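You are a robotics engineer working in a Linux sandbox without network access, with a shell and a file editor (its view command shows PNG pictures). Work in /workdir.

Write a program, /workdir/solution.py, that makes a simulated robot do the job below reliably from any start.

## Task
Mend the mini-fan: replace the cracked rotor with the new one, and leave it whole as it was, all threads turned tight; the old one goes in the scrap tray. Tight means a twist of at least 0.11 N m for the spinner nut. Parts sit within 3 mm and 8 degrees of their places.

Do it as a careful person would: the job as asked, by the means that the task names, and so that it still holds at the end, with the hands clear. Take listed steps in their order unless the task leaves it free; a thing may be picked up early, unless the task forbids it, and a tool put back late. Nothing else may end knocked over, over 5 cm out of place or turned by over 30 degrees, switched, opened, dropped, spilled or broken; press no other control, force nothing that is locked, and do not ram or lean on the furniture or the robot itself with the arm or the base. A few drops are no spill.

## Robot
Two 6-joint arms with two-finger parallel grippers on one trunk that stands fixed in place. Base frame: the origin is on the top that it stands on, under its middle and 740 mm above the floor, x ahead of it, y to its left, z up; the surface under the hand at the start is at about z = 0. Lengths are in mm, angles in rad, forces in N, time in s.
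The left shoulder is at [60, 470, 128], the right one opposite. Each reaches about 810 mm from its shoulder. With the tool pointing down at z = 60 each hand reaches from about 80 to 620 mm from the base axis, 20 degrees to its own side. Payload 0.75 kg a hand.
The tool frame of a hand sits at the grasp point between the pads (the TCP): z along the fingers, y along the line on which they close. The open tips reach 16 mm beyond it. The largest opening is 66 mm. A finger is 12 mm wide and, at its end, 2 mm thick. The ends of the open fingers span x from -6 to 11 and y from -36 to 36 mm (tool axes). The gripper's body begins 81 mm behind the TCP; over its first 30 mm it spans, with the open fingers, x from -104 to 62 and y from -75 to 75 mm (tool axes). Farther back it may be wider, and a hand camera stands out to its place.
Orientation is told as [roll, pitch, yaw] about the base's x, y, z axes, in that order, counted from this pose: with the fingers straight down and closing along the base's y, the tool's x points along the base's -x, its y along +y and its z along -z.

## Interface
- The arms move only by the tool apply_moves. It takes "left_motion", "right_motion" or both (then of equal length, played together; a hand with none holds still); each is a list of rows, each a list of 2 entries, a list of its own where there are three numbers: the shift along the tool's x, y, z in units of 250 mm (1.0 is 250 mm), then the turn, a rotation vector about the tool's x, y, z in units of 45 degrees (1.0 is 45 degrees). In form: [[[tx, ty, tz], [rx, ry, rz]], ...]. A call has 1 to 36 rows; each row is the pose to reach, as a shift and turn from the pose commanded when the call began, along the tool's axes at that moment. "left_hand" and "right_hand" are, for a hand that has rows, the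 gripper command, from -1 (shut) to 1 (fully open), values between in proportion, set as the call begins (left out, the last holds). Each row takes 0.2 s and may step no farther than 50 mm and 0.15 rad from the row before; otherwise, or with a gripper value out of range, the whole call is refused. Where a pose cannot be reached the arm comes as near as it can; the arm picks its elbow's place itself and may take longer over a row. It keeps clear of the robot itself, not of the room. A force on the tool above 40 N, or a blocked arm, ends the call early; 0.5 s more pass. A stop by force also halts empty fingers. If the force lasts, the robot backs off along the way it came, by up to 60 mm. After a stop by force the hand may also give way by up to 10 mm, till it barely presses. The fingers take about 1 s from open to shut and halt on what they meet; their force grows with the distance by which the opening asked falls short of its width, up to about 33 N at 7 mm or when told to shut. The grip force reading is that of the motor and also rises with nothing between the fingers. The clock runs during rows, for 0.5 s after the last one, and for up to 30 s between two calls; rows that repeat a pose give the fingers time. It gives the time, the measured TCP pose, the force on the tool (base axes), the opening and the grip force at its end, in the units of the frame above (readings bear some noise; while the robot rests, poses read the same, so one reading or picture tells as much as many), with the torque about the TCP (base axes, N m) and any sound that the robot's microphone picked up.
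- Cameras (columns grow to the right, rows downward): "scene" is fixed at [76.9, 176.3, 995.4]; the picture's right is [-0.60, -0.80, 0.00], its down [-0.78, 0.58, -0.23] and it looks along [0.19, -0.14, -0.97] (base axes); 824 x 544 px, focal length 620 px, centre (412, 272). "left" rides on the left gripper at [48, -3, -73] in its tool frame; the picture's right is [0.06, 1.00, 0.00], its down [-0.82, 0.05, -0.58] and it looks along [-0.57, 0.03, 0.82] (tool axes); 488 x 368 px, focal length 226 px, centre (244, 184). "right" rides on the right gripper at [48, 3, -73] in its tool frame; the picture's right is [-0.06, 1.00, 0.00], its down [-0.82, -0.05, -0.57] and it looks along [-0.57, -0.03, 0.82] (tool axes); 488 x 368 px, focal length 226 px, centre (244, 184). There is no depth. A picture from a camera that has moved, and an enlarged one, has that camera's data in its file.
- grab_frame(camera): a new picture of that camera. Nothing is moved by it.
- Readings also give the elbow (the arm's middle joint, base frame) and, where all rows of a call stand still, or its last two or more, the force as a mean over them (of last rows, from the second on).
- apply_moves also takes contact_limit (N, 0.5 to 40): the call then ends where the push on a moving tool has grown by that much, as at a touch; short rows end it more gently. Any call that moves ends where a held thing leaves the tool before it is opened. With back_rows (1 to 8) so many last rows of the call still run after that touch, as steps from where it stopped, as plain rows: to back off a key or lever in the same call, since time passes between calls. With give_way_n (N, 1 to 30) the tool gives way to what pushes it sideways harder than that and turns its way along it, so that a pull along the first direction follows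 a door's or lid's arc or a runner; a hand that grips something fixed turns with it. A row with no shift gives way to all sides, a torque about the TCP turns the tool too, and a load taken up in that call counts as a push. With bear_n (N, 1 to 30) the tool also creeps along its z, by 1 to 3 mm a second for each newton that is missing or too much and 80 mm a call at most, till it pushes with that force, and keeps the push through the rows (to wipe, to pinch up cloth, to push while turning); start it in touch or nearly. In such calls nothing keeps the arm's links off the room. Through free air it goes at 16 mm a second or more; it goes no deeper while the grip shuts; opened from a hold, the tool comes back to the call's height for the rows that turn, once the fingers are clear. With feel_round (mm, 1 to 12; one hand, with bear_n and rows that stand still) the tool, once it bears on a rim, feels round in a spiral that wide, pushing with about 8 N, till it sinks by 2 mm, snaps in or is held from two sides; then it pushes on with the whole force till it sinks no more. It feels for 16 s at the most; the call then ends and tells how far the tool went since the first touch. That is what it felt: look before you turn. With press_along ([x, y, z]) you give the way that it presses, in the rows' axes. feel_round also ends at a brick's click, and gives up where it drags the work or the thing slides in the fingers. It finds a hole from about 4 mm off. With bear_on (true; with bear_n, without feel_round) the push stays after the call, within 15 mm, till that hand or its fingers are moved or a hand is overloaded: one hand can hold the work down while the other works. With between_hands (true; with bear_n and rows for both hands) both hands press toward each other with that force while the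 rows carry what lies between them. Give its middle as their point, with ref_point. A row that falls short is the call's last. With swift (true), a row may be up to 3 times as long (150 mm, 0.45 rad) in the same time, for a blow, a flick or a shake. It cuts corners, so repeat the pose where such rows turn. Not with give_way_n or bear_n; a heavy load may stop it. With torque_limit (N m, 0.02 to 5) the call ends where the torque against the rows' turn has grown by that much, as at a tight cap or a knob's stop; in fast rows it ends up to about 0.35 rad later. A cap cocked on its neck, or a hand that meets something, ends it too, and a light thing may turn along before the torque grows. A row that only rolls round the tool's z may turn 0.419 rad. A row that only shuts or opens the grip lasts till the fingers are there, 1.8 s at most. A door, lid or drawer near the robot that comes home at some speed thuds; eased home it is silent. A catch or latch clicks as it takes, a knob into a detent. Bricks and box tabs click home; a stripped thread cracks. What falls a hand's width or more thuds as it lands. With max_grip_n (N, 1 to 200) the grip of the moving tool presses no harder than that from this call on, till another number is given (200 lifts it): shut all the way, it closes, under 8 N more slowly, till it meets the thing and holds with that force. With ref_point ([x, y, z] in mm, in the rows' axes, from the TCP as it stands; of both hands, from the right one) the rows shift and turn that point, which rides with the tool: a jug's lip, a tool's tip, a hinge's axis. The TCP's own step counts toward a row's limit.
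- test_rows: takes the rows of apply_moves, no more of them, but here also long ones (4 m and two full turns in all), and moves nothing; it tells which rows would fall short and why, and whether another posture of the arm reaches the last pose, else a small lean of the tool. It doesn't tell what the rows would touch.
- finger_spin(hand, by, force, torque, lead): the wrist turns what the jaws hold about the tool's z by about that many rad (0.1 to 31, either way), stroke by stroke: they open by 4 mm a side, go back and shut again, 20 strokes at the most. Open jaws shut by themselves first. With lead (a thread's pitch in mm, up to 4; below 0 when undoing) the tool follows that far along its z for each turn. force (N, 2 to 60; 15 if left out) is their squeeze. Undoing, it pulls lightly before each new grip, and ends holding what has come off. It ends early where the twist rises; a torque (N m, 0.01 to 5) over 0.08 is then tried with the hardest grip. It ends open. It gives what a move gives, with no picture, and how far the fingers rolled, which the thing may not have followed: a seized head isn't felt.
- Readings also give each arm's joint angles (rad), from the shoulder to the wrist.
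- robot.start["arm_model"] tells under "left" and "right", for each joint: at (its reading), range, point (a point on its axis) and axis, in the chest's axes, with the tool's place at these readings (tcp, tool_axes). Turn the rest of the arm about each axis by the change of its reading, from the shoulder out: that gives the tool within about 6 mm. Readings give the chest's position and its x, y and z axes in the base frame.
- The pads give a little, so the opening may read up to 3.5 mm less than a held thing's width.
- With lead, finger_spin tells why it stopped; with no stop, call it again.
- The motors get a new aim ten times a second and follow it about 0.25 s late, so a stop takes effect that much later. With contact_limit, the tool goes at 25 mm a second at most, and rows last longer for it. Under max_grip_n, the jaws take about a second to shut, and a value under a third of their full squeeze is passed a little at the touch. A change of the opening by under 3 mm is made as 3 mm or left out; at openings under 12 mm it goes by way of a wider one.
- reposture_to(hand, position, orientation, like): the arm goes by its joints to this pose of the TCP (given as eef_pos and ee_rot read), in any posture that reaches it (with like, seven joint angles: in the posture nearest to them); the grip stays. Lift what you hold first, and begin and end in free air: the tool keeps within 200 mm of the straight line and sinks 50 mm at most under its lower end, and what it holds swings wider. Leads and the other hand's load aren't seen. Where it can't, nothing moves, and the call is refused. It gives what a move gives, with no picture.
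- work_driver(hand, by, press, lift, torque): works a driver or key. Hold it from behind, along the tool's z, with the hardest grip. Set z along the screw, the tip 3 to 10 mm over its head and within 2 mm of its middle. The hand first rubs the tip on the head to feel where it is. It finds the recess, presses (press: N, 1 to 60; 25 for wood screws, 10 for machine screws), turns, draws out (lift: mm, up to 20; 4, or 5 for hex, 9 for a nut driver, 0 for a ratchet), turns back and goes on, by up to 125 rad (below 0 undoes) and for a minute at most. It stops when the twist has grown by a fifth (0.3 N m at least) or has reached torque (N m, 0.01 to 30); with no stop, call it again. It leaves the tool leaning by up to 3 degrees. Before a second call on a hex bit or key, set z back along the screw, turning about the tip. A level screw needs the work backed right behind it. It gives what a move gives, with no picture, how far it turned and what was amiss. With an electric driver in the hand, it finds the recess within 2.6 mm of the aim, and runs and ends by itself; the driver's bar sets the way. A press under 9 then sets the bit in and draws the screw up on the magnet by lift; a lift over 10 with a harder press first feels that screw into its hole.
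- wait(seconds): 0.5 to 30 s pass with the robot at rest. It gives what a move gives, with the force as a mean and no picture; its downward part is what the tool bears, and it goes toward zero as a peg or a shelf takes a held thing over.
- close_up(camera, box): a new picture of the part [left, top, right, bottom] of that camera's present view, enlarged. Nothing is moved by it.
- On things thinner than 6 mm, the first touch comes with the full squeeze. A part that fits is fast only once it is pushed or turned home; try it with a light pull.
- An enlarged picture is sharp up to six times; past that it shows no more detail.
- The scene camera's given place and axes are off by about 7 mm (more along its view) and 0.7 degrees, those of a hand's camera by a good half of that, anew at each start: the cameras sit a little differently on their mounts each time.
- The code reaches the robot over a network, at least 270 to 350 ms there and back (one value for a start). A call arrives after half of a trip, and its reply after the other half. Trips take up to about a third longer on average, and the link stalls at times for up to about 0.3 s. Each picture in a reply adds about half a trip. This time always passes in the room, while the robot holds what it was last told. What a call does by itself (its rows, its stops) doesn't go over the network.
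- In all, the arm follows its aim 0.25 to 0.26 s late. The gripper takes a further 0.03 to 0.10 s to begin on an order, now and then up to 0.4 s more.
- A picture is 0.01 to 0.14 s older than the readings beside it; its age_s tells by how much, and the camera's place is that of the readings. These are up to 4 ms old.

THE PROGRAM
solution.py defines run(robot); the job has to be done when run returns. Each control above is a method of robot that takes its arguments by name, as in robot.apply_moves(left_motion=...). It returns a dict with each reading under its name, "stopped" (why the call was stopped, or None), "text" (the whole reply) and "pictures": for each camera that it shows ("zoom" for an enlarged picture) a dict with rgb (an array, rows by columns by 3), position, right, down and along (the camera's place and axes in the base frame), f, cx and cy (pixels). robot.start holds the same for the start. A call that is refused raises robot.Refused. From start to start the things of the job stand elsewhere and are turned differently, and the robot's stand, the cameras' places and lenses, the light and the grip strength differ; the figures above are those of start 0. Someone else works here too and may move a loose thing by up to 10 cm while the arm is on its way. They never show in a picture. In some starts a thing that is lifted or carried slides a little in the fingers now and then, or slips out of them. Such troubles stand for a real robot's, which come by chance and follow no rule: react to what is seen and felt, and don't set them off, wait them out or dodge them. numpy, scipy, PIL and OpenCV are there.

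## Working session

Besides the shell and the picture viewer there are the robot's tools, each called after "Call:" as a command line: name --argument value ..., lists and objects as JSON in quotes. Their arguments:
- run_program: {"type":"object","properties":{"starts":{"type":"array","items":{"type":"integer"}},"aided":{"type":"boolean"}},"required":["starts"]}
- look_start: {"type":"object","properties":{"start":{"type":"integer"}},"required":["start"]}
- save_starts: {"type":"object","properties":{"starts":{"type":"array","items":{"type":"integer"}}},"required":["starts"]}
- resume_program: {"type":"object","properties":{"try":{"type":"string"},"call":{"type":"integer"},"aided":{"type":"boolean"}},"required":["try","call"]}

Start 0 reads:
t: 0.0
left_eef_pos: [314.1, 277.4, 269.6]
left_ee_rot: [0.007, 0.007, 0.0]
left_ft_force: [0.2, -0.4, -0.4]
left_moment: [0.01, 0.02, 0.0]
left_finger_gap: 65.9
left_grasp_force: 0.0
left_joint angles: [0.649, -0.12, 0.0, 1.571, -0.002, 1.702, 0.648]
left_elbow: [78.1, 456.0, 433.0]
right_eef_pos: [350.1, -53.9, 244.8]
right_ee_rot: [-0.011, 0.009, 0.004]
right_ft_force: [0.0, -0.2, 0.9]
right_moment: [0.0, -0.01, 0.02]
right_finger_gap: 65.9
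right_grasp_force: 0.1
right_joint angles: [0.962, 0.684, 0.0, 0.468, 0.002, 2.004, 0.96]
right_elbow: [194.9, -276.1, 323.1]
chest position: [0.0, -0.1, 128.1]
chest axes: [[1.0, 0.0004, 0.0], [-0.0004, 1.0, 0.0], [0.0, 0.0, 1.0]]
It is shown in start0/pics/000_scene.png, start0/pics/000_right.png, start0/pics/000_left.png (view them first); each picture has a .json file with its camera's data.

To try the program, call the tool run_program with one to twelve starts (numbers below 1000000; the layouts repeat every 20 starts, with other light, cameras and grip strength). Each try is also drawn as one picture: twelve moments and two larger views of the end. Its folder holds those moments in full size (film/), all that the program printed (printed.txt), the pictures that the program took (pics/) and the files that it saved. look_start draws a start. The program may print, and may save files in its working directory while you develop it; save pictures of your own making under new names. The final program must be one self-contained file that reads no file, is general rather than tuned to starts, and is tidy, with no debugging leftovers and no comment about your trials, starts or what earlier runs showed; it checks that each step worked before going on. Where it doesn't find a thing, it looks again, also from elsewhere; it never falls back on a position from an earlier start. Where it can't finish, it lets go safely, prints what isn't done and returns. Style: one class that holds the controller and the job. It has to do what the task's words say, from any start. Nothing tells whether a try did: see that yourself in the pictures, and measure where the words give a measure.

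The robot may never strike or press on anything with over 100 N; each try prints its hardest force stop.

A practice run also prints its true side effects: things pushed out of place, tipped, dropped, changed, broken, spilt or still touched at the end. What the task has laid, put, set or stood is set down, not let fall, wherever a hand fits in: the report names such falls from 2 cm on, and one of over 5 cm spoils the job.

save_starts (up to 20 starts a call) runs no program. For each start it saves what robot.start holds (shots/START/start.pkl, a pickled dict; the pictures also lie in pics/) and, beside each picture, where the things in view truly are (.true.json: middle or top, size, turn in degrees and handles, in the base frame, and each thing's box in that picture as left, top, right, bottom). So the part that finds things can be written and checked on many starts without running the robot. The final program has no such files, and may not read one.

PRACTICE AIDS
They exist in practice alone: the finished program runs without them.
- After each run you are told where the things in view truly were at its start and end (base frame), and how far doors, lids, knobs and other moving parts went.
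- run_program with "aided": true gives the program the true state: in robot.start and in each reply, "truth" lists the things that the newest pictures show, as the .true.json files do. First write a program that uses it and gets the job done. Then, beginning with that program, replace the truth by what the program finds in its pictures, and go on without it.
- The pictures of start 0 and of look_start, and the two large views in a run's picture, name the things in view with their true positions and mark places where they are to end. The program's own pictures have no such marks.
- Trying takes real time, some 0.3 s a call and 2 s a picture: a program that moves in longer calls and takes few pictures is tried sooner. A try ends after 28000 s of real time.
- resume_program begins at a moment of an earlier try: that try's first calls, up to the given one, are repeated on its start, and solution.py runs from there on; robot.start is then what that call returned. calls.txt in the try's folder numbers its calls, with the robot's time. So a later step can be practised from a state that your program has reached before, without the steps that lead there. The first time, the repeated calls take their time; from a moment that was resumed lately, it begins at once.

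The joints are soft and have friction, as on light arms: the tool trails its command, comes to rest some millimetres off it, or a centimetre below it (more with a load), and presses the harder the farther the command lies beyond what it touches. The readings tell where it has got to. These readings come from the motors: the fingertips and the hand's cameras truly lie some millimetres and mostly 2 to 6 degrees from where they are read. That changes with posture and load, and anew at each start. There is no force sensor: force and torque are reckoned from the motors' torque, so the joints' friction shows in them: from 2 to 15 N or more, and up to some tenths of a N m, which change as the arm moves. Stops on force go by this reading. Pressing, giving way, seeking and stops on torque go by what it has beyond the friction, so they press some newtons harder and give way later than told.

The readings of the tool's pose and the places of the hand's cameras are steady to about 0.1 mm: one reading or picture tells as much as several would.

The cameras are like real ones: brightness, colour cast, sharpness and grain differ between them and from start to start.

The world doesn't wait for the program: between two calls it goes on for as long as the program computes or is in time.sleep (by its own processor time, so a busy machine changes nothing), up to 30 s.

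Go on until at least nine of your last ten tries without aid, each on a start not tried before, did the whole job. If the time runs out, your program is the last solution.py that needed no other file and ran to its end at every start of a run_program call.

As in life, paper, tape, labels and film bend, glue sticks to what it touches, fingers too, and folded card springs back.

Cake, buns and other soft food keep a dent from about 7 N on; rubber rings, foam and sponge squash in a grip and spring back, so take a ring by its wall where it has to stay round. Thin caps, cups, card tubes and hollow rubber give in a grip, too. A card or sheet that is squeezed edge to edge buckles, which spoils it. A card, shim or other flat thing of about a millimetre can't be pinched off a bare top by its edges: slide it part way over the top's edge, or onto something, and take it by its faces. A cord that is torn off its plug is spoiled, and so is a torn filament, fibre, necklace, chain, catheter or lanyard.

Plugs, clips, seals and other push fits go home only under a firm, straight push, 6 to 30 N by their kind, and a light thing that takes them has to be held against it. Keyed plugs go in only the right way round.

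```bash
cd /workdir; ls -laR . | head -50; cat start0/pics/*.json; nproc; python3 -c "import cv2, numpy, scipy; print(cv2.__version__, numpy.__version__, scipy.__version__)"
```

```text
.:
total 16
drwxr-xr-x  4 agent agent 4096 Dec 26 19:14 .
drwxr-xr-x 22 root  root  4096 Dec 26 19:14 ..
drwxr-xr-x  2 agent agent 4096 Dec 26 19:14 pics
drwxr-xr-x  3 agent agent 4096 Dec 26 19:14 start0

./pics:
total 8
drwxr-xr-x 2 agent agent 4096 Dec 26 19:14 .
drwxr-xr-x 4 agent agent 4096 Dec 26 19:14 ..

./start0:
total 12
drwxr-xr-x 3 agent agent 4096 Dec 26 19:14 .
drwxr-xr-x 4 agent agent 4096 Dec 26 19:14 ..
drwxr-xr-x 2 agent agent 4096 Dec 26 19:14 pics

./start0/pics:
total 1132
drwxr-xr-x 2 agent agent   4096 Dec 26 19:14 .
drwxr-xr-x 3 agent agent   4096 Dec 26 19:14 ..
-rw-r--r-- 1 agent agent    195 Jan  1  1970 000_left.json
-rw-r--r-- 1 agent agent 276235 Jan  1  1970 000_left.png
-rw-r--r-- 1 agent agent    195 Jan  1  1970 000_right.json
-rw-r--r-- 1 agent agent 270068 Jan  1  1970 000_right.png
-rw-r--r-- 1 agent agent    195 Jan  1  1970 000_scene.json
-rw-r--r-- 1 agent agent 587915 Jan  1  1970 000_scene.png
{"position": [266.4, 274.7, 343.4], "right": [-0.0613, 0.9981, 0.0068], "down": [0.8204, 0.0465, 0.5699], "along": [0.5685, 0.0405, -0.8217], "f": 225.6, "cx": 244.0, "cy": 184.0, "age_s": 0.103}{"position": [303.9, -50.3, 318.4], "right": [0.0554, 0.9984, -0.0112], "down": [0.8223, -0.0392, 0.5676], "along": [0.5663, -0.0406, -0.8232], "f": 225.6, "cx": 244.0, "cy": 184.0, "age_s": 0.1}{"position": [76.9, 176.3, 995.4], "right": [-0.5959, -0.8031, 0.0], "down": [-0.7806, 0.5792, -0.2347], "along": [0.1885, -0.1398, -0.9721], "f": 619.8, "cx": 412.0, "cy": 272.0, "age_s": 0.096}2
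4.12.0 2.3.5 1.16.1
```

View /workdir/start0/pics/000_scene.png

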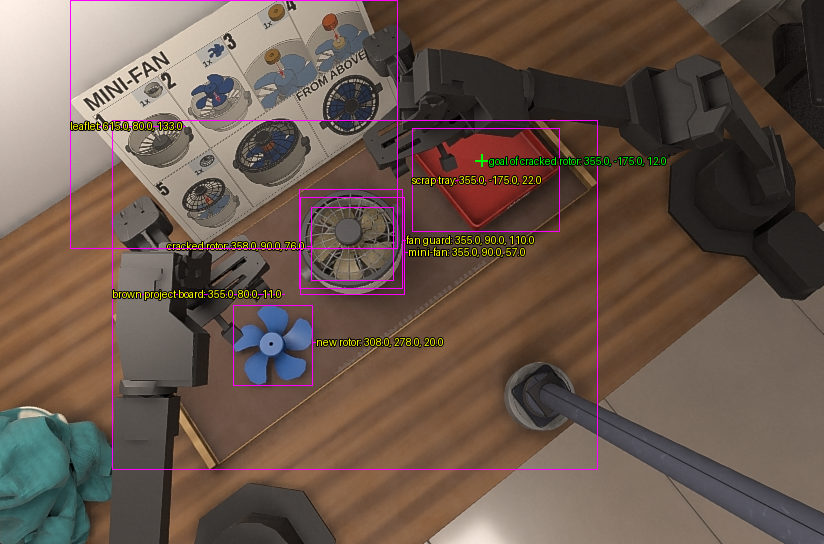

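View /workdir/start0/pics/000_right.png

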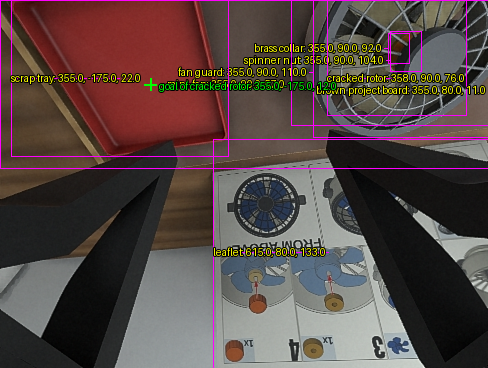

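View /workdir/start0/pics/000_left.png

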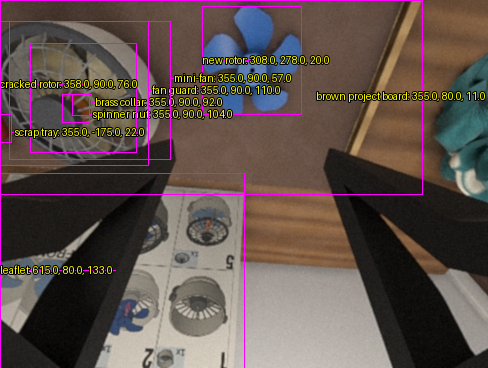

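Call:
save_starts --starts '[0,1,2,3,4,5,6,7,8,9,10,11,12,13,14,15,16,17,18,19]'

```text
shots/0: start.pkl, pics/000_scene.true.json, pics/000_right.true.json, pics/000_left.true.json
shots/1: start.pkl, pics/000_scene.true.json, pics/000_right.true.json, pics/000_left.true.json
shots/2: start.pkl, pics/000_scene.true.json, pics/000_right.true.json, pics/000_left.true.json
shots/3: start.pkl, pics/000_scene.true.json, pics/000_right.true.json, pics/000_left.true.json
shots/4: start.pkl, pics/000_scene.true.json, pics/000_right.true.json, pics/000_left.true.json
shots/5: start.pkl, pics/000_scene.true.json, pics/000_right.true.json, pics/000_left.true.json
shots/6: start.pkl, pics/000_scene.true.json, pics/000_right.true.json, pics/000_left.true.json
shots/7: start.pkl, pics/000_scene.true.json, pics/000_right.true.json, pics/000_left.true.json
shots/8: start.pkl, pics/000_scene.true.json, pics/000_right.true.json, pics/000_left.true.json
shots/9: start.pkl, pics/000_scene.true.json, pics/000_right.true.json, pics/000_left.true.json
shots/10: start.pkl, pics/000_scene.true.json, pics/000_right.true.json, pics/000_left.true.json
shots/11: start.pkl, pics/000_scene.true.json, pics/000_right.true.json, pics/000_left.true.json
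shots/12: start.pkl, pics/000_scene.true.json, pics/000_right.true.json, pics/000_left.true.json
shots/13: start.pkl, pics/000_scene.true.json, pics/000_right.true.json, pics/000_left.true.json
shots/14: start.pkl, pics/000_scene.true.json, pics/000_right.true.json, pics/000_left.true.json
shots/15: start.pkl, pics/000_scene.true.json, pics/000_right.true.json, pics/000_left.true.json
shots/16: start.pkl, pics/000_scene.true.json, pics/000_right.true.json, pics/000_left.true.json
shots/17: start.pkl, pics/000_scene.true.json, pics/000_right.true.json, pics/000_left.true.json
shots/18: start.pkl, pics/000_scene.true.json, pics/000_right.true.json, pics/000_left.true.json
shots/19: start.pkl, pics/000_scene.true.json, pics/000_right.true.json, pics/000_left.true.json
```

```bash
cd /workdir; ls shots/0 shots/0/pics; cat shots/0/pics/000_scene.true.json; echo; cat shots/0/pics/000_right.true.json; echo; python3 -c "
import pickle
d=pickle.load(open('shots/0/start.pkl','rb'))
for k,v in d.items():
    if k=='pictures':
        for c,p in v.items(): print(c,{a:(b.shape if a=='rgb' else b) for a,b in p.items()})
    else: print(k,repr(v))
"
```

```text
shots/0:
pics
start.pkl

shots/0/pics:
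000_left.json
000_left.png
000_left.true.json
000_right.json
000_right.png
000_right.true.json
000_scene.json
000_scene.png
000_scene.true.json
{"time_s": 0.0, "things": [{"name": "new rotor", "centre": [308.0, 278.0, 20.0], "size": [126.0, 121.0, 24.0], "yaw": 173.0, "tilt": 0, "foot_top_z": [8.0, 32.0], "box": [233, 305, 312, 385]}, {"name": "brass collar", "centre": [355.0, 90.0, 92.0], "size": [26.0, 26.0, 8.0], "yaw": -90.0, "tilt": 0, "foot_top_z": [88.0, 96.0]}, {"name": "spinner nut", "centre": [355.0, 90.0, 104.0], "size": [30.0, 30.0, 16.0], "yaw": -90.0, "tilt": 0, "foot_top_z": [96.0, 113.0]}, {"name": "fan guard", "centre": [355.0, 90.0, 110.0], "size": [154.0, 154.0, 42.0], "yaw": -90.0, "tilt": 0, "foot_top_z": [89.0, 131.0], "box": [299, 189, 402, 288]}, {"name": "cracked rotor", "centre": [358.0, 90.0, 76.0], "size": [126.0, 121.0, 24.0], "yaw": -90.0, "tilt": 0, "foot_top_z": [64.0, 88.0], "box": [311, 207, 393, 280]}, {"name": "scrap tray", "top": [355.0, -175.0, 12.0], "size": [174.0, 174.0], "yaw": -90.0}, {"name": "mini-fan", "centre": [355.0, 90.0, 57.0], "size": [183.0, 154.0, 98.0], "yaw": -90.0, "tilt": 0, "foot_top_z": [8.0, 106.0], "box": [300, 197, 404, 294]}, {"name": "scrap tray", "centre": [355.0, -175.0, 22.0], "size": [180.0, 180.0, 28.0], "yaw": -90.0, "tilt": 0, "foot_top_z": [8.0, 36.0], "box": [412, 128, 559, 231]}, {"name": "brown project board", "centre": [355.0, 80.0, 11.0], "size": [760.0, 290.0, 22.0], "yaw": -90.0, "tilt": 0, "foot_top_z": [0.0, 22.0], "box": [112, 120, 597, 469]}, {"name": "leaflet", "centre": [615.0, 80.0, 133.0], "size": [420.0, 193.0, 265.0], "yaw": -90.0, "tilt": 0, "foot_top_z": [0.0, 265.0], "box": [70, 0, 397, 248]}]}
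{"time_s": 0.0, "things": [{"name": "new rotor", "centre": [308.0, 278.0, 20.0], "size": [126.0, 121.0, 24.0], "yaw": 173.0, "tilt": 0, "foot_top_z": [8.0, 32.0]}, {"name": "brass collar", "centre": [355.0, 90.0, 92.0], "size": [26.0, 26.0, 8.0], "yaw": -90.0, "tilt": 0, "foot_top_z": [88.0, 96.0], "box": [388, 33, 409, 63]}, {"name": "spinner nut", "centre": [355.0, 90.0, 104.0], "size": [30.0, 30.0, 16.0], "yaw": -90.0, "tilt": 0, "foot_top_z": [96.0, 113.0], "box": [390, 31, 421, 71]}, {"name": "fan guard", "centre": [355.0, 90.0, 110.0], "size": [154.0, 154.0, 42.0], "yaw": -90.0, "tilt": 0, "foot_top_z": [89.0, 131.0], "box": [313, 0, 488, 137]}, {"name": "cracked rotor", "centre": [358.0, 90.0, 76.0], "size": [126.0, 121.0, 24.0], "yaw": -90.0, "tilt": 0, "foot_top_z": [64.0, 88.0], "box": [327, 0, 466, 115]}, {"name": "scrap tray", "top": [355.0, -175.0, 12.0], "size": [174.0, 174.0], "yaw": -90.0}, {"name": "mini-fan", "centre": [355.0, 90.0, 57.0], "size": [183.0, 154.0, 98.0], "yaw": -90.0, "tilt": 0, "foot_top_z": [8.0, 106.0], "box": [291, 0, 488, 125]}, {"name": "scrap tray", "centre": [355.0, -175.0, 22.0], "size": [180.0, 180.0, 28.0], "yaw": -90.0, "tilt": 0, "foot_top_z": [8.0, 36.0], "box": [11, 0, 228, 156]}, {"name": "brown project board", "centre": [355.0, 80.0, 11.0], "size": [760.0, 290.0, 22.0], "yaw": -90.0, "tilt": 0, "foot_top_z": [0.0, 22.0], "box": [0, 0, 488, 168]}, {"name": "leaflet", "centre": [615.0, 80.0, 133.0], "size": [420.0, 193.0, 265.0], "yaw": -90.0, "tilt": 0, "foot_top_z": [0.0, 265.0], "box": [213, 139, 488, 368]}]}
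stopped None
text 't: 0.0\nleft_eef_pos: [314.1, 277.4, 269.6]\nleft_ee_rot: [0.007, 0.007, 0.0]\nleft_ft_force: [0.2, -0.4, -0.4]\nleft_moment: [0.01, 0.02, 0.0]\nleft_finger_gap: 65.9\nleft_grasp_force: 0.0\nleft_joint angles: [0.649, -0.12, 0.0, 1.571, -0.002, 1.702, 0.648]\nleft_elbow: [78.1, 456.0, 433.0]\nright_eef_pos: [350.1, -53.9, 244.8]\nright_ee_rot: [-0.011, 0.009, 0.004]\nright_ft_force: [0.0, -0.2, 0.9]\nright_moment: [0.0, -0.01, 0.02]\nright_finger_gap: 65.9\nright_grasp_force: 0.1\nright_joint angles: [0.962, 0.684, 0.0, 0.468, 0.002, 2.004, 0.96]\nright_elbow: [194.9, -276.1, 323.1]\nchest position: [0.0, -0.1, 128.1]\nchest axes: [[1.0, 0.0004, 0.0], [-0.0004, 1.0, 0.0], [0.0, 0.0, 1.0]]'
t 0.0
left_eef_pos [314.1, 277.4, 269.6]
left_ee_rot [0.007, 0.007, 0.0]
left_ft_force [0.2, -0.4, -0.4]
left_moment [0.01, 0.02, 0.0]
left_finger_gap 65.9
left_grasp_force 0.0
left_joint angles [0.649, -0.12, 0.0, 1.571, -0.002, 1.702, 0.648]
left_elbow [78.1, 456.0, 433.0]
right_eef_pos [350.1, -53.9, 244.8]
right_ee_rot [-0.011, 0.009, 0.004]
right_ft_force [0.0, -0.2, 0.9]
right_moment [0.0, -0.01, 0.02]
right_finger_gap 65.9
right_grasp_force 0.1
right_joint angles [0.962, 0.684, 0.0, 0.468, 0.002, 2.004, 0.96]
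right_elbow [194.9, -276.1, 323.1]
chest position [0.0, -0.1, 128.1]
chest axes [[1.0, 0.0004, 0.0], [-0.0004, 1.0, 0.0], [0.0, 0.0, 1.0]]
scene {'position': array([ 76.9, 176.3, 995.4]), 'right': array([-0.5959, -0.8031,  0.    ]), 'down': array([-0.7806,  0.5792, -0.2347]), 'along': array([ 0.1885, -0.1398, -0.9721]), 'f': 619.8, 'cx': 412.0, 'cy': 272.0, 'age_s': 0.096, 'rgb': (544, 824, 3)}
right {'position': array([303.9, -50.3, 318.4]), 'right': array([ 0.0554,  0.9984, -0.0112]), 'down': array([ 0.8223, -0.0392,  0.5676]), 'along': array([ 0.5663, -0.0406, -0.8232]), 'f': 225.6, 'cx': 244.0, 'cy': 184.0, 'age_s': 0.1, 'rgb': (368, 488, 3)}
left {'position': array([266.4, 274.7, 343.4]), 'right': array([-0.0613,  0.9981,  0.0068]), 'down': array([0.8204, 0.0465, 0.5699]), 'along': array([ 0.5685,  0.0405, -0.8217]), 'f': 225.6, 'cx': 244.0, 'cy': 184.0, 'age_s': 0.103, 'rgb': (368, 488, 3)}
arm_model {'left': {'at': [0.64909, -0.12078, 0.0, 1.56992, -0.00105, 1.70187, 0.64769], 'range': [[-3.05433, 3.05433], [-1.81514, 1.22173], [0.0, 0.0], [0.03491, 3.10669], [-3.05433, 3.05433], [-1.8326, 2.19911], [-3.05433, 3.05433]], 'point': [[60.0, 470.0, -48.0], [60.0, 470.0, 0.0], [60.0, 470.0, 0.0], [78.3, 456.1, 305.0], [236.4, 336.1, 329.3], [315.5, 276.1, 341.4], [314.8, 276.8, 236.7]], 'axis': [[0.0, 0.0, -1.0], [0.6045, 0.7966, 0.0], [0.0, 0.0, 0.0], [0.6045, 0.7966, 0.0], [-0.7907, 0.6001, -0.1213], [0.6044, 0.7967, 0.0011], [0.0069, -0.0066, 1.0]], 'slides': [False, False, False, False, False, False, False], 'tcp': [314.2, 277.4, 141.7], 'tool_axes': [[-1.0, 0.0005, 0.0061], [0.0005, 1.0, 0.0066], [-0.0061, 0.0066, -1.0]]}, 'right': {'at': [0.9615, 0.68487, 0.0, 0.46792, 0.00227, 2.00294, 0.95923], 'range': [[-3.05433, 3.05433], [-1.81514, 1.22173], [0.0, 0.0], [0.03491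, 3.10669], [-3.05433, 3.05433], [-1.8326, 2.19911], [-3.05433, 3.05433]], 'point': [[60.0, -470.0, -48.0], [60.0, -470.0, 0.0], [60.0, -470.0, 0.0], [195.0, -276.6, 194.7], [299.6, -126.7, 275.9], [351.9, -51.7, 316.5], [350.9, -52.8, 211.7]], 'axis': [[0.0, 0.0, 1.0], [-0.82, 0.5723, 0.0], [0.0, 0.0, 0.0], [-0.82, 0.5723, 0.0], [0.5231, 0.7494, 0.4059], [-0.8205, 0.5716, 0.0021], [-0.0098, -0.0104, -0.9999]], 'slides': [False, False, False, False, False, False, False], 'tcp': [350.1, -53.8, 116.7], 'tool_axes': [[-1.0, -0.0023, 0.0091], [-0.0024, 0.9999, -0.0104], [-0.009, -0.0104, -0.9999]]}}
```

```bash
cd /workdir; python3 -c "
import json,pickle,numpy as np
from PIL import Image
for s in range(20):
    t=json.load(open(f'shots/{s}/pics/000_scene.true.json'))
    d=pickle.load(open(f'shots/{s}/start.pkl','rb'))
    print(s,d['left_eef_pos'],d['right_eef_pos'],d['chest position'],d['pictures']['scene']['position'],d['pictures']['scene']['f'],d['pictures']['left']['f'], d['arm_model']['left']['point'][1], d['arm_model']['right']['point'][1])
    for th in t['things']:
        if 'centre' in th: print('    ',th['name'],th['centre'],th['size'],th['yaw'],th['foot_top_z'])
ims=[Image.fromarray(pickle.load(open(f'shots/{s}/start.pkl','rb'))['pictures']['scene']['rgb']) for s in range(20)]
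for k in range(0,20,4):
    W=Image.new('RGB',(1648,1088))
    for i in range(4): W.paste(ims[k+i],((i%2)*824,(i//2)*544))
    W.save(f'/tmp/m{k}.png')
"
```

```text
0 [314.1, 277.4, 269.6] [350.1, -53.9, 244.8] [0.0, -0.1, 128.1] [ 76.9 176.3 995.4] 619.8 225.6 [60.0, 470.0, 0.0] [60.0, -470.0, 0.0]
     new rotor [308.0, 278.0, 20.0] [126.0, 121.0, 24.0] 173.0 [8.0, 32.0]
     brass collar [355.0, 90.0, 92.0] [26.0, 26.0, 8.0] -90.0 [88.0, 96.0]
     spinner nut [355.0, 90.0, 104.0] [30.0, 30.0, 16.0] -90.0 [96.0, 113.0]
     fan guard [355.0, 90.0, 110.0] [154.0, 154.0, 42.0] -90.0 [89.0, 131.0]
     cracked rotor [358.0, 90.0, 76.0] [126.0, 121.0, 24.0] -90.0 [64.0, 88.0]
     mini-fan [355.0, 90.0, 57.0] [183.0, 154.0, 98.0] -90.0 [8.0, 106.0]
     scrap tray [355.0, -175.0, 22.0] [180.0, 180.0, 28.0] -90.0 [8.0, 36.0]
     brown project board [355.0, 80.0, 11.0] [760.0, 290.0, 22.0] -90.0 [0.0, 22.0]
     leaflet [615.0, 80.0, 133.0] [420.0, 193.0, 265.0] -90.0 [0.0, 265.0]
1 [265.9, 116.9, 292.3] [346.8, -72.9, 244.6] [0.1, -0.2, 127.7] [ -85.4 -539.1 1189.3] 747.3 225.6 [60.0, 470.0, 0.0] [60.0, -470.0, 0.0]
     new rotor [382.0, 305.0, 20.0] [126.0, 121.0, 24.0] 161.0 [8.0, 32.0]
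     brass collar [355.0, 40.0, 92.0] [26.0, 26.0, 8.0] -90.0 [88.0, 96.0]
     spinner nut [355.0, 40.0, 104.0] [30.0, 30.0, 16.0] -90.0 [96.0, 113.0]
     fan guard [355.0, 40.0, 110.0] [154.0, 154.0, 42.0] -90.0 [89.0, 131.0]
     cracked rotor [358.0, 40.0, 76.0] [126.0, 121.0, 24.0] -90.0 [64.0, 88.0]
     mini-fan [355.0, 40.0, 57.0] [183.0, 154.0, 98.0] -90.0 [8.0, 106.0]
     brown project board [355.0, 30.0, 11.0] [760.0, 290.0, 22.0] -90.0 [0.0, 22.0]
     scrap tray [355.0, -225.0, 22.0] [180.0, 180.0, 28.0] -90.0 [8.0, 36.0]
     leaflet [615.0, 30.0, 133.0] [420.0, 193.0, 265.0] -90.0 [0.0, 265.0]
2 [324.2, 143.7, 245.4] [333.5, -119.4, 245.5] [0.2, 0.2, 128.0] [ 15.1 181.  983. ] 628.0 225.6 [60.0, 470.0, 0.0] [60.0, -470.0, 0.0]
     new rotor [309.0, 248.0, 20.0] [126.0, 121.0, 24.0] 34.0 [8.0, 32.0]
     brass collar [355.0, 40.0, 92.0] [26.0, 26.0, 8.0] -90.0 [88.0, 96.0]
     spinner nut [355.0, 40.0, 104.0] [30.0, 30.0, 16.0] -90.0 [96.0, 113.0]
     fan guard [355.0, 40.0, 110.0] [154.0, 154.0, 42.0] -90.0 [89.0, 131.0]
     cracked rotor [358.0, 40.0, 76.0] [126.0, 121.0, 24.0] -90.0 [64.0, 88.0]
     mini-fan [355.0, 40.0, 57.0] [183.0, 154.0, 98.0] -90.0 [8.0, 106.0]
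     scrap tray [355.0, -225.0, 22.0] [180.0, 180.0, 28.0] -90.0 [8.0, 36.0]
     brown project board [355.0, 30.0, 11.0] [760.0, 290.0, 22.0] -90.0 [0.0, 22.0]
     leaflet [619.0, 17.0, 133.0] [420.0, 193.0, 265.0] -90.0 [0.0, 265.0]
3 [303.6, 182.7, 285.6] [327.5, -134.3, 245.7] [-0.0, 0.1, 128.1] [  93.3  -11.2 1014.1] 747.3 225.6 [60.0, 470.0, 0.0] [60.0, -470.0, 0.0]
     new rotor [399.0, 274.0, 20.0] [126.0, 121.0, 24.0] 93.0 [8.0, 32.0]
     brass collar [355.0, 40.0, 92.0] [26.0, 26.0, 8.0] -90.0 [88.0, 96.0]
     spinner nut [355.0, 40.0, 104.0] [30.0, 30.0, 16.0] -90.0 [96.0, 113.0]
     fan guard [355.0, 40.0, 110.0] [154.0, 154.0, 42.0] -90.0 [89.0, 131.0]
     cracked rotor [358.0, 40.0, 76.0] [126.0, 121.0, 24.0] -90.0 [64.0, 88.0]
     scrap tray [355.0, -225.0, 22.0] [180.0, 180.0, 28.0] -90.0 [8.0, 36.0]
     mini-fan [355.0, 40.0, 57.0] [183.0, 154.0, 98.0] -90.0 [8.0, 106.0]
     brown project board [355.0, 30.0, 11.0] [760.0, 290.0, 22.0] -90.0 [0.0, 22.0]
     leaflet [615.0, 30.0, 133.0] [420.0, 193.0, 265.0] -90.0 [0.0, 265.0]
4 [338.4, 105.9, 245.6] [324.8, -141.0, 246.4] [-0.1, 0.2, 127.9] [  82.6 -191.3  993.2] 646.8 225.6 [60.0, 470.0, 0.0] [60.0, -470.0, 0.0]
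     new rotor [400.0, 211.0, 20.0] [126.0, 121.0, 24.0] -84.0 [8.0, 32.0]
     brass collar [355.0, -10.0, 92.0] [26.0, 26.0, 8.0] -90.0 [88.0, 96.0]
     spinner nut [355.0, -10.0, 104.0] [30.0, 30.0, 16.0] -90.0 [96.0, 113.0]
     fan guard [355.0, -10.0, 110.0] [154.0, 154.0, 42.0] -90.0 [89.0, 131.0]
     cracked rotor [358.0, -10.0, 76.0] [126.0, 121.0, 24.0] -90.0 [64.0, 88.0]
     mini-fan [355.0, -10.0, 57.0] [183.0, 154.0, 98.0] -90.0 [8.0, 106.0]
     scrap tray [355.0, -275.0, 22.0] [180.0, 180.0, 28.0] -90.0 [8.0, 36.0]
     brown project board [355.0, -20.0, 11.0] [760.0, 290.0, 22.0] -90.0 [0.0, 22.0]
     leaflet [615.0, -20.0, 133.0] [420.0, 193.0, 265.0] -90.0 [0.0, 265.0]
5 [301.3, 186.6, 301.1] [280.2, -75.1, 267.5] [-0.0, -0.0, 128.0] [ -28.5  -39.1 1003.7] 747.3 225.6 [60.0, 470.0, 0.0] [60.0, -470.0, 0.0]
     new rotor [274.0, 268.0, 20.0] [126.0, 121.0, 24.0] 120.0 [8.0, 32.0]
     spinner nut [305.0, 40.0, 104.0] [30.0, 30.0, 16.0] -90.0 [96.0, 113.0]
     fan guard [305.0, 40.0, 110.0] [154.0, 154.0, 42.0] -90.0 [89.0, 131.0]
     cracked rotor [308.0, 40.0, 76.0] [126.0, 121.0, 24.0] -90.0 [64.0, 88.0]
     mini-fan [305.0, 40.0, 57.0] [183.0, 154.0, 98.0] -90.0 [8.0, 106.0]
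     brown project board [305.0, 30.0, 11.0] [760.0, 290.0, 22.0] -90.0 [0.0, 22.0]
     scrap tray [305.0, -225.0, 22.0] [180.0, 180.0, 28.0] -90.0 [8.0, 36.0]
     leaflet [568.0, 16.0, 133.0] [420.0, 193.0, 265.0] -90.0 [0.0, 265.0]
6 [335.8, 113.1, 245.9] [315.1, -162.2, 246.9] [0.1, 0.0, 128.1] [  56.1  118.6 1011.7] 682.6 225.6 [60.0, 470.0, 0.0] [60.0, -470.0, 0.0]
     new rotor [335.0, 219.0, 20.0] [126.0, 121.0, 24.0] -135.0 [8.0, 32.0]
     brass collar [305.0, -10.0, 92.0] [26.0, 26.0, 8.0] -90.0 [88.0, 96.0]
     spinner nut [305.0, -10.0, 104.0] [30.0, 30.0, 16.0] -90.0 [96.0, 113.0]
     fan guard [305.0, -10.0, 110.0] [154.0, 154.0, 42.0] -90.0 [89.0, 131.0]
     cracked rotor [308.0, -10.0, 76.0] [126.0, 121.0, 24.0] -90.0 [64.0, 88.0]
     mini-fan [305.0, -10.0, 57.0] [183.0, 154.0, 98.0] -90.0 [8.0, 106.0]
     scrap tray [305.0, -275.0, 22.0] [180.0, 180.0, 28.0] -90.0 [8.0, 36.0]
     brown project board [305.0, -20.0, 11.0] [760.0, 290.0, 22.0] -90.0 [0.0, 22.0]
     leaflet [564.0, -11.0, 133.0] [420.0, 193.0, 265.0] -90.0 [0.0, 265.0]
7 [372.3, 365.0, 287.1] [395.9, -469.5, 204.2] [-0.0, -0.0, 128.1] [  46.1 -516.9  934.2] 747.3 225.6 [60.0, 470.0, 0.0] [60.0, -470.0, 0.0]
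     new rotor [320.0, 323.0, 20.0] [126.0, 121.0, 24.0] 103.0 [8.0, 32.0]
     brass collar [355.0, 140.0, 92.0] [26.0, 26.0, 8.0] -90.0 [88.0, 96.0]
     spinner nut [355.0, 140.0, 104.0] [30.0, 30.0, 16.0] -90.0 [96.0, 113.0]
     fan guard [355.0, 140.0, 110.0] [154.0, 154.0, 42.0] -90.0 [89.0, 131.0]
     cracked rotor [358.0, 140.0, 76.0] [126.0, 121.0, 24.0] -90.0 [64.0, 88.0]
     mini-fan [355.0, 140.0, 57.0] [183.0, 154.0, 98.0] -90.0 [8.0, 106.0]
     brown project board [355.0, 130.0, 11.0] [760.0, 290.0, 22.0] -90.0 [0.0, 22.0]
     leaflet [615.0, 130.0, 133.0] [420.0, 193.0, 265.0] -90.0 [0.0, 265.0]
     scrap tray [355.0, -125.0, 22.0] [180.0, 180.0, 28.0] -90.0 [8.0, 36.0]Traceback (most recent call last):
  File "<string>", line 9, in <module>
    if 'centre' in th: print('    ',th['name'],th['centre'],th['size'],th['yaw'],th['foot_top_z'])
                                                            ~~^^^^^^^^
KeyError: 'size'
```

View /tmp/m0.png

```text
The path /tmp/m0.png does not exist. Please provide a valid path.
```

```bash
cd /workdir; python3 -c "
import json,pickle,numpy as np
from PIL import Image
for s in range(7,20):
    t=json.load(open(f'shots/{s}/pics/000_scene.true.json'))
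    d=pickle.load(open(f'shots/{s}/start.pkl','rb'))
    print(s,d['left_eef_pos'],d['right_eef_pos'],d['pictures']['scene']['position'],d['pictures']['scene']['f'])
    print('     ',[(th['name'][:9],th['centre'],th.get('yaw')) if 'size' in th else th for th in t['things'] if 'centre' in th and th['name'] not in('brass collar','spinner nut','cracked rotor','fan guard')])
ims=[Image.fromarray(pickle.load(open(f'shots/{s}/start.pkl','rb'))['pictures']['scene']['rgb']) for s in range(20)]
for k in range(0,20,4):
    W=Image.new('RGB',(1648,1088))
    for i in range(4): W.paste(ims[k+i],((i%2)*824,(i//2)*544))
    W.save(f'/tmp/m{k}.png')
"
```

```text
7 [372.3, 365.0, 287.1] [395.9, -469.5, 204.2] [  46.1 -516.9  934.2] 747.3
      [('new rotor', [320.0, 323.0, 20.0], 103.0), ('mini-fan', [355.0, 140.0, 57.0], -90.0), ('brown pro', [355.0, 130.0, 11.0], -90.0), ('leaflet', [615.0, 130.0, 133.0], -90.0), ('scrap tra', [355.0, -125.0, 22.0], -90.0), {'name': 'teal t-shirt', 'centre': [358.0, 723.0, 44.0], 'corners': [[210.0, 788.0, 7.0], [257.0, 638.0, 2.0], [433.0, 660.0, 61.0], [429.0, 813.0, 3.0]], 'top_z': 144.0, 'own_corners': [[350.0, 817.0, 4.0], [377.0, 713.0, 2.0], [229.0, 804.0, 12.0], [417.0, 792.0, 1.0]], 'lies_open': 0.12, 'neck': [326.0, 613.0, 4.0], 'box': [254, 22, 381, 132]}]
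8 [301.1, 187.5, 247.0] [339.4, -102.0, 245.8] [  55.4   63.9 1007.3] 747.3
      [('new rotor', [358.0, 265.0, 20.0], -53.0), ('mini-fan', [355.0, 40.0, 57.0], -90.0), ('scrap tra', [355.0, -225.0, 22.0], -90.0), ('brown pro', [355.0, 30.0, 11.0], -90.0), ('leaflet', [615.0, 30.0, 133.0], -90.0)]
9 [335.4, 114.6, 245.2] [323.3, -145.5, 245.6] [-365.8  796.2  846.4] 747.3
      [('new rotor', [334.0, 249.0, 20.0], -46.0), ('mini-fan', [305.0, -10.0, 57.0], -90.0), ('scrap tra', [305.0, -275.0, 22.0], -90.0), ('brown pro', [305.0, -20.0, 11.0], -90.0), ('leaflet', [567.0, -37.0, 133.0], -89.0)]
10 [306.1, 179.1, 279.7] [333.6, -119.4, 245.4] [  30.    86.4 1010.5] 643.8
      [('new rotor', [308.0, 263.0, 20.0], 147.0), ('scrap tra', [355.0, -225.0, 22.0], -90.0), ('mini-fan', [355.0, 40.0, 57.0], -90.0), ('brown pro', [355.0, 30.0, 11.0], -90.0), ('leaflet', [616.0, 29.0, 133.0], -89.0)]
11 [331.2, 125.4, 245.6] [310.9, -169.7, 288.1] [-111.1  174.1 1289.3] 747.3
      [('new rotor', [331.0, 186.0, 20.0], 23.0), ('mini-fan', [355.0, -10.0, 57.0], -90.0), ('brown pro', [355.0, -20.0, 11.0], -90.0), ('scrap tra', [355.0, -275.0, 22.0], -90.0), ('leaflet', [622.0, 3.0, 133.0], -90.0)]
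12 [321.1, 149.7, 246.5] [270.6, -105.0, 296.5] [-140.8  138.9 1290.7] 747.3
      [('new rotor', [378.0, 257.0, 20.0], -104.0), ('mini-fan', [355.0, 40.0, 57.0], -90.0), ('brown pro', [355.0, 30.0, 11.0], -90.0), ('scrap tra', [355.0, -225.0, 22.0], -90.0), ('leaflet', [620.0, 29.0, 133.0], -89.0)]
13 [314.6, 162.8, 246.3] [334.5, -117.8, 272.6] [ 15.1 116.9 987.1] 728.0
      [('new rotor', [360.0, 269.0, 20.0], 120.0), ('mini-fan', [355.0, 40.0, 57.0], -90.0), ('brown pro', [355.0, 30.0, 11.0], -90.0), ('scrap tra', [355.0, -225.0, 22.0], -90.0), ('leaflet', [618.0, 47.0, 133.0], -89.0)]
14 [305.2, 180.2, 246.3] [276.1, -88.1, 287.0] [-20.1  79.7 974.2] 747.3
      [('new rotor', [362.0, 270.0, 20.0], 12.0), ('mini-fan', [355.0, 40.0, 57.0], -90.0), ('brown pro', [355.0, 30.0, 11.0], -90.0), ('scrap tra', [355.0, -225.0, 22.0], -90.0), ('leaflet', [615.0, 30.0, 133.0], -90.0)]
15 [348.8, 231.7, 246.6] [329.2, -129.8, 245.9] [  94.9  -61.6 1007.7] 668.0
      [('new rotor', [323.0, 231.0, 20.0], 158.0), ('scrap tra', [355.0, -225.0, 22.0], -90.0), ('mini-fan', [355.0, 40.0, 57.0], -90.0), ('brown pro', [355.0, 30.0, 11.0], -90.0), ('leaflet', [622.0, 32.0, 133.0], -90.0), {'name': 'teal t-shirt', 'centre': [357.0, 623.0, 44.0], 'corners': [[210.0, 688.0, 7.0], [257.0, 539.0, 2.0], [433.0, 560.0, 61.0], [428.0, 713.0, 3.0]], 'top_z': 144.0, 'own_corners': [[349.0, 717.0, 4.0], [376.0, 613.0, 2.0], [229.0, 704.0, 12.0], [417.0, 692.0, 1.0]], 'lies_open': 0.12, 'neck': [326.0, 513.0, 4.0], 'box': [30, 25, 159, 177]}]
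16 [285.3, 54.2, 270.2] [286.9, -207.4, 282.0] [ -30.4  -54.4 1374.4] 747.3
      [('new rotor', [363.0, 233.0, 20.0], 60.0), ('mini-fan', [355.0, -60.0, 57.0], -90.0), ('brown pro', [355.0, -70.0, 11.0], -90.0), ('scrap tra', [355.0, -325.0, 22.0], -90.0), ('leaflet', [622.0, -76.0, 133.0], -90.0)]
17 [299.7, 189.0, 285.1] [334.4, -115.8, 245.5] [134.9  50.5 987.9] 653.0
      [('new rotor', [347.0, 209.0, 20.0], -177.0), ('scrap tra', [355.0, -225.0, 22.0], -90.0), ('mini-fan', [355.0, 40.0, 57.0], -90.0), ('brown pro', [355.0, 30.0, 11.0], -90.0), ('leaflet', [615.0, 30.0, 133.0], -90.0)]
18 [323.3, 266.6, 290.6] [289.7, -12.7, 244.6] [  83.9  151.  1022.9] 747.3
      [('new rotor', [511.0, 439.0, 18.0], -16.0), ('scrap tra', [355.0, -125.0, 22.0], -90.0), ('mini-fan', [355.0, 140.0, 57.0], -90.0), ('brown pro', [355.0, 130.0, 11.0], -90.0), ('leaflet', [615.0, 130.0, 133.0], -90.0)]
19 [295.5, 196.0, 270.6] [347.1, -71.5, 244.7] [  92.2 -236.9  975.8] 654.3
      [('new rotor', [340.0, 266.0, 20.0], 83.0), ('mini-fan', [355.0, 40.0, 57.0], -90.0), ('brown pro', [355.0, 30.0, 11.0], -90.0), ('scrap tra', [355.0, -225.0, 22.0], -90.0), ('leaflet', [617.0, 46.0, 133.0], -89.0)]
```

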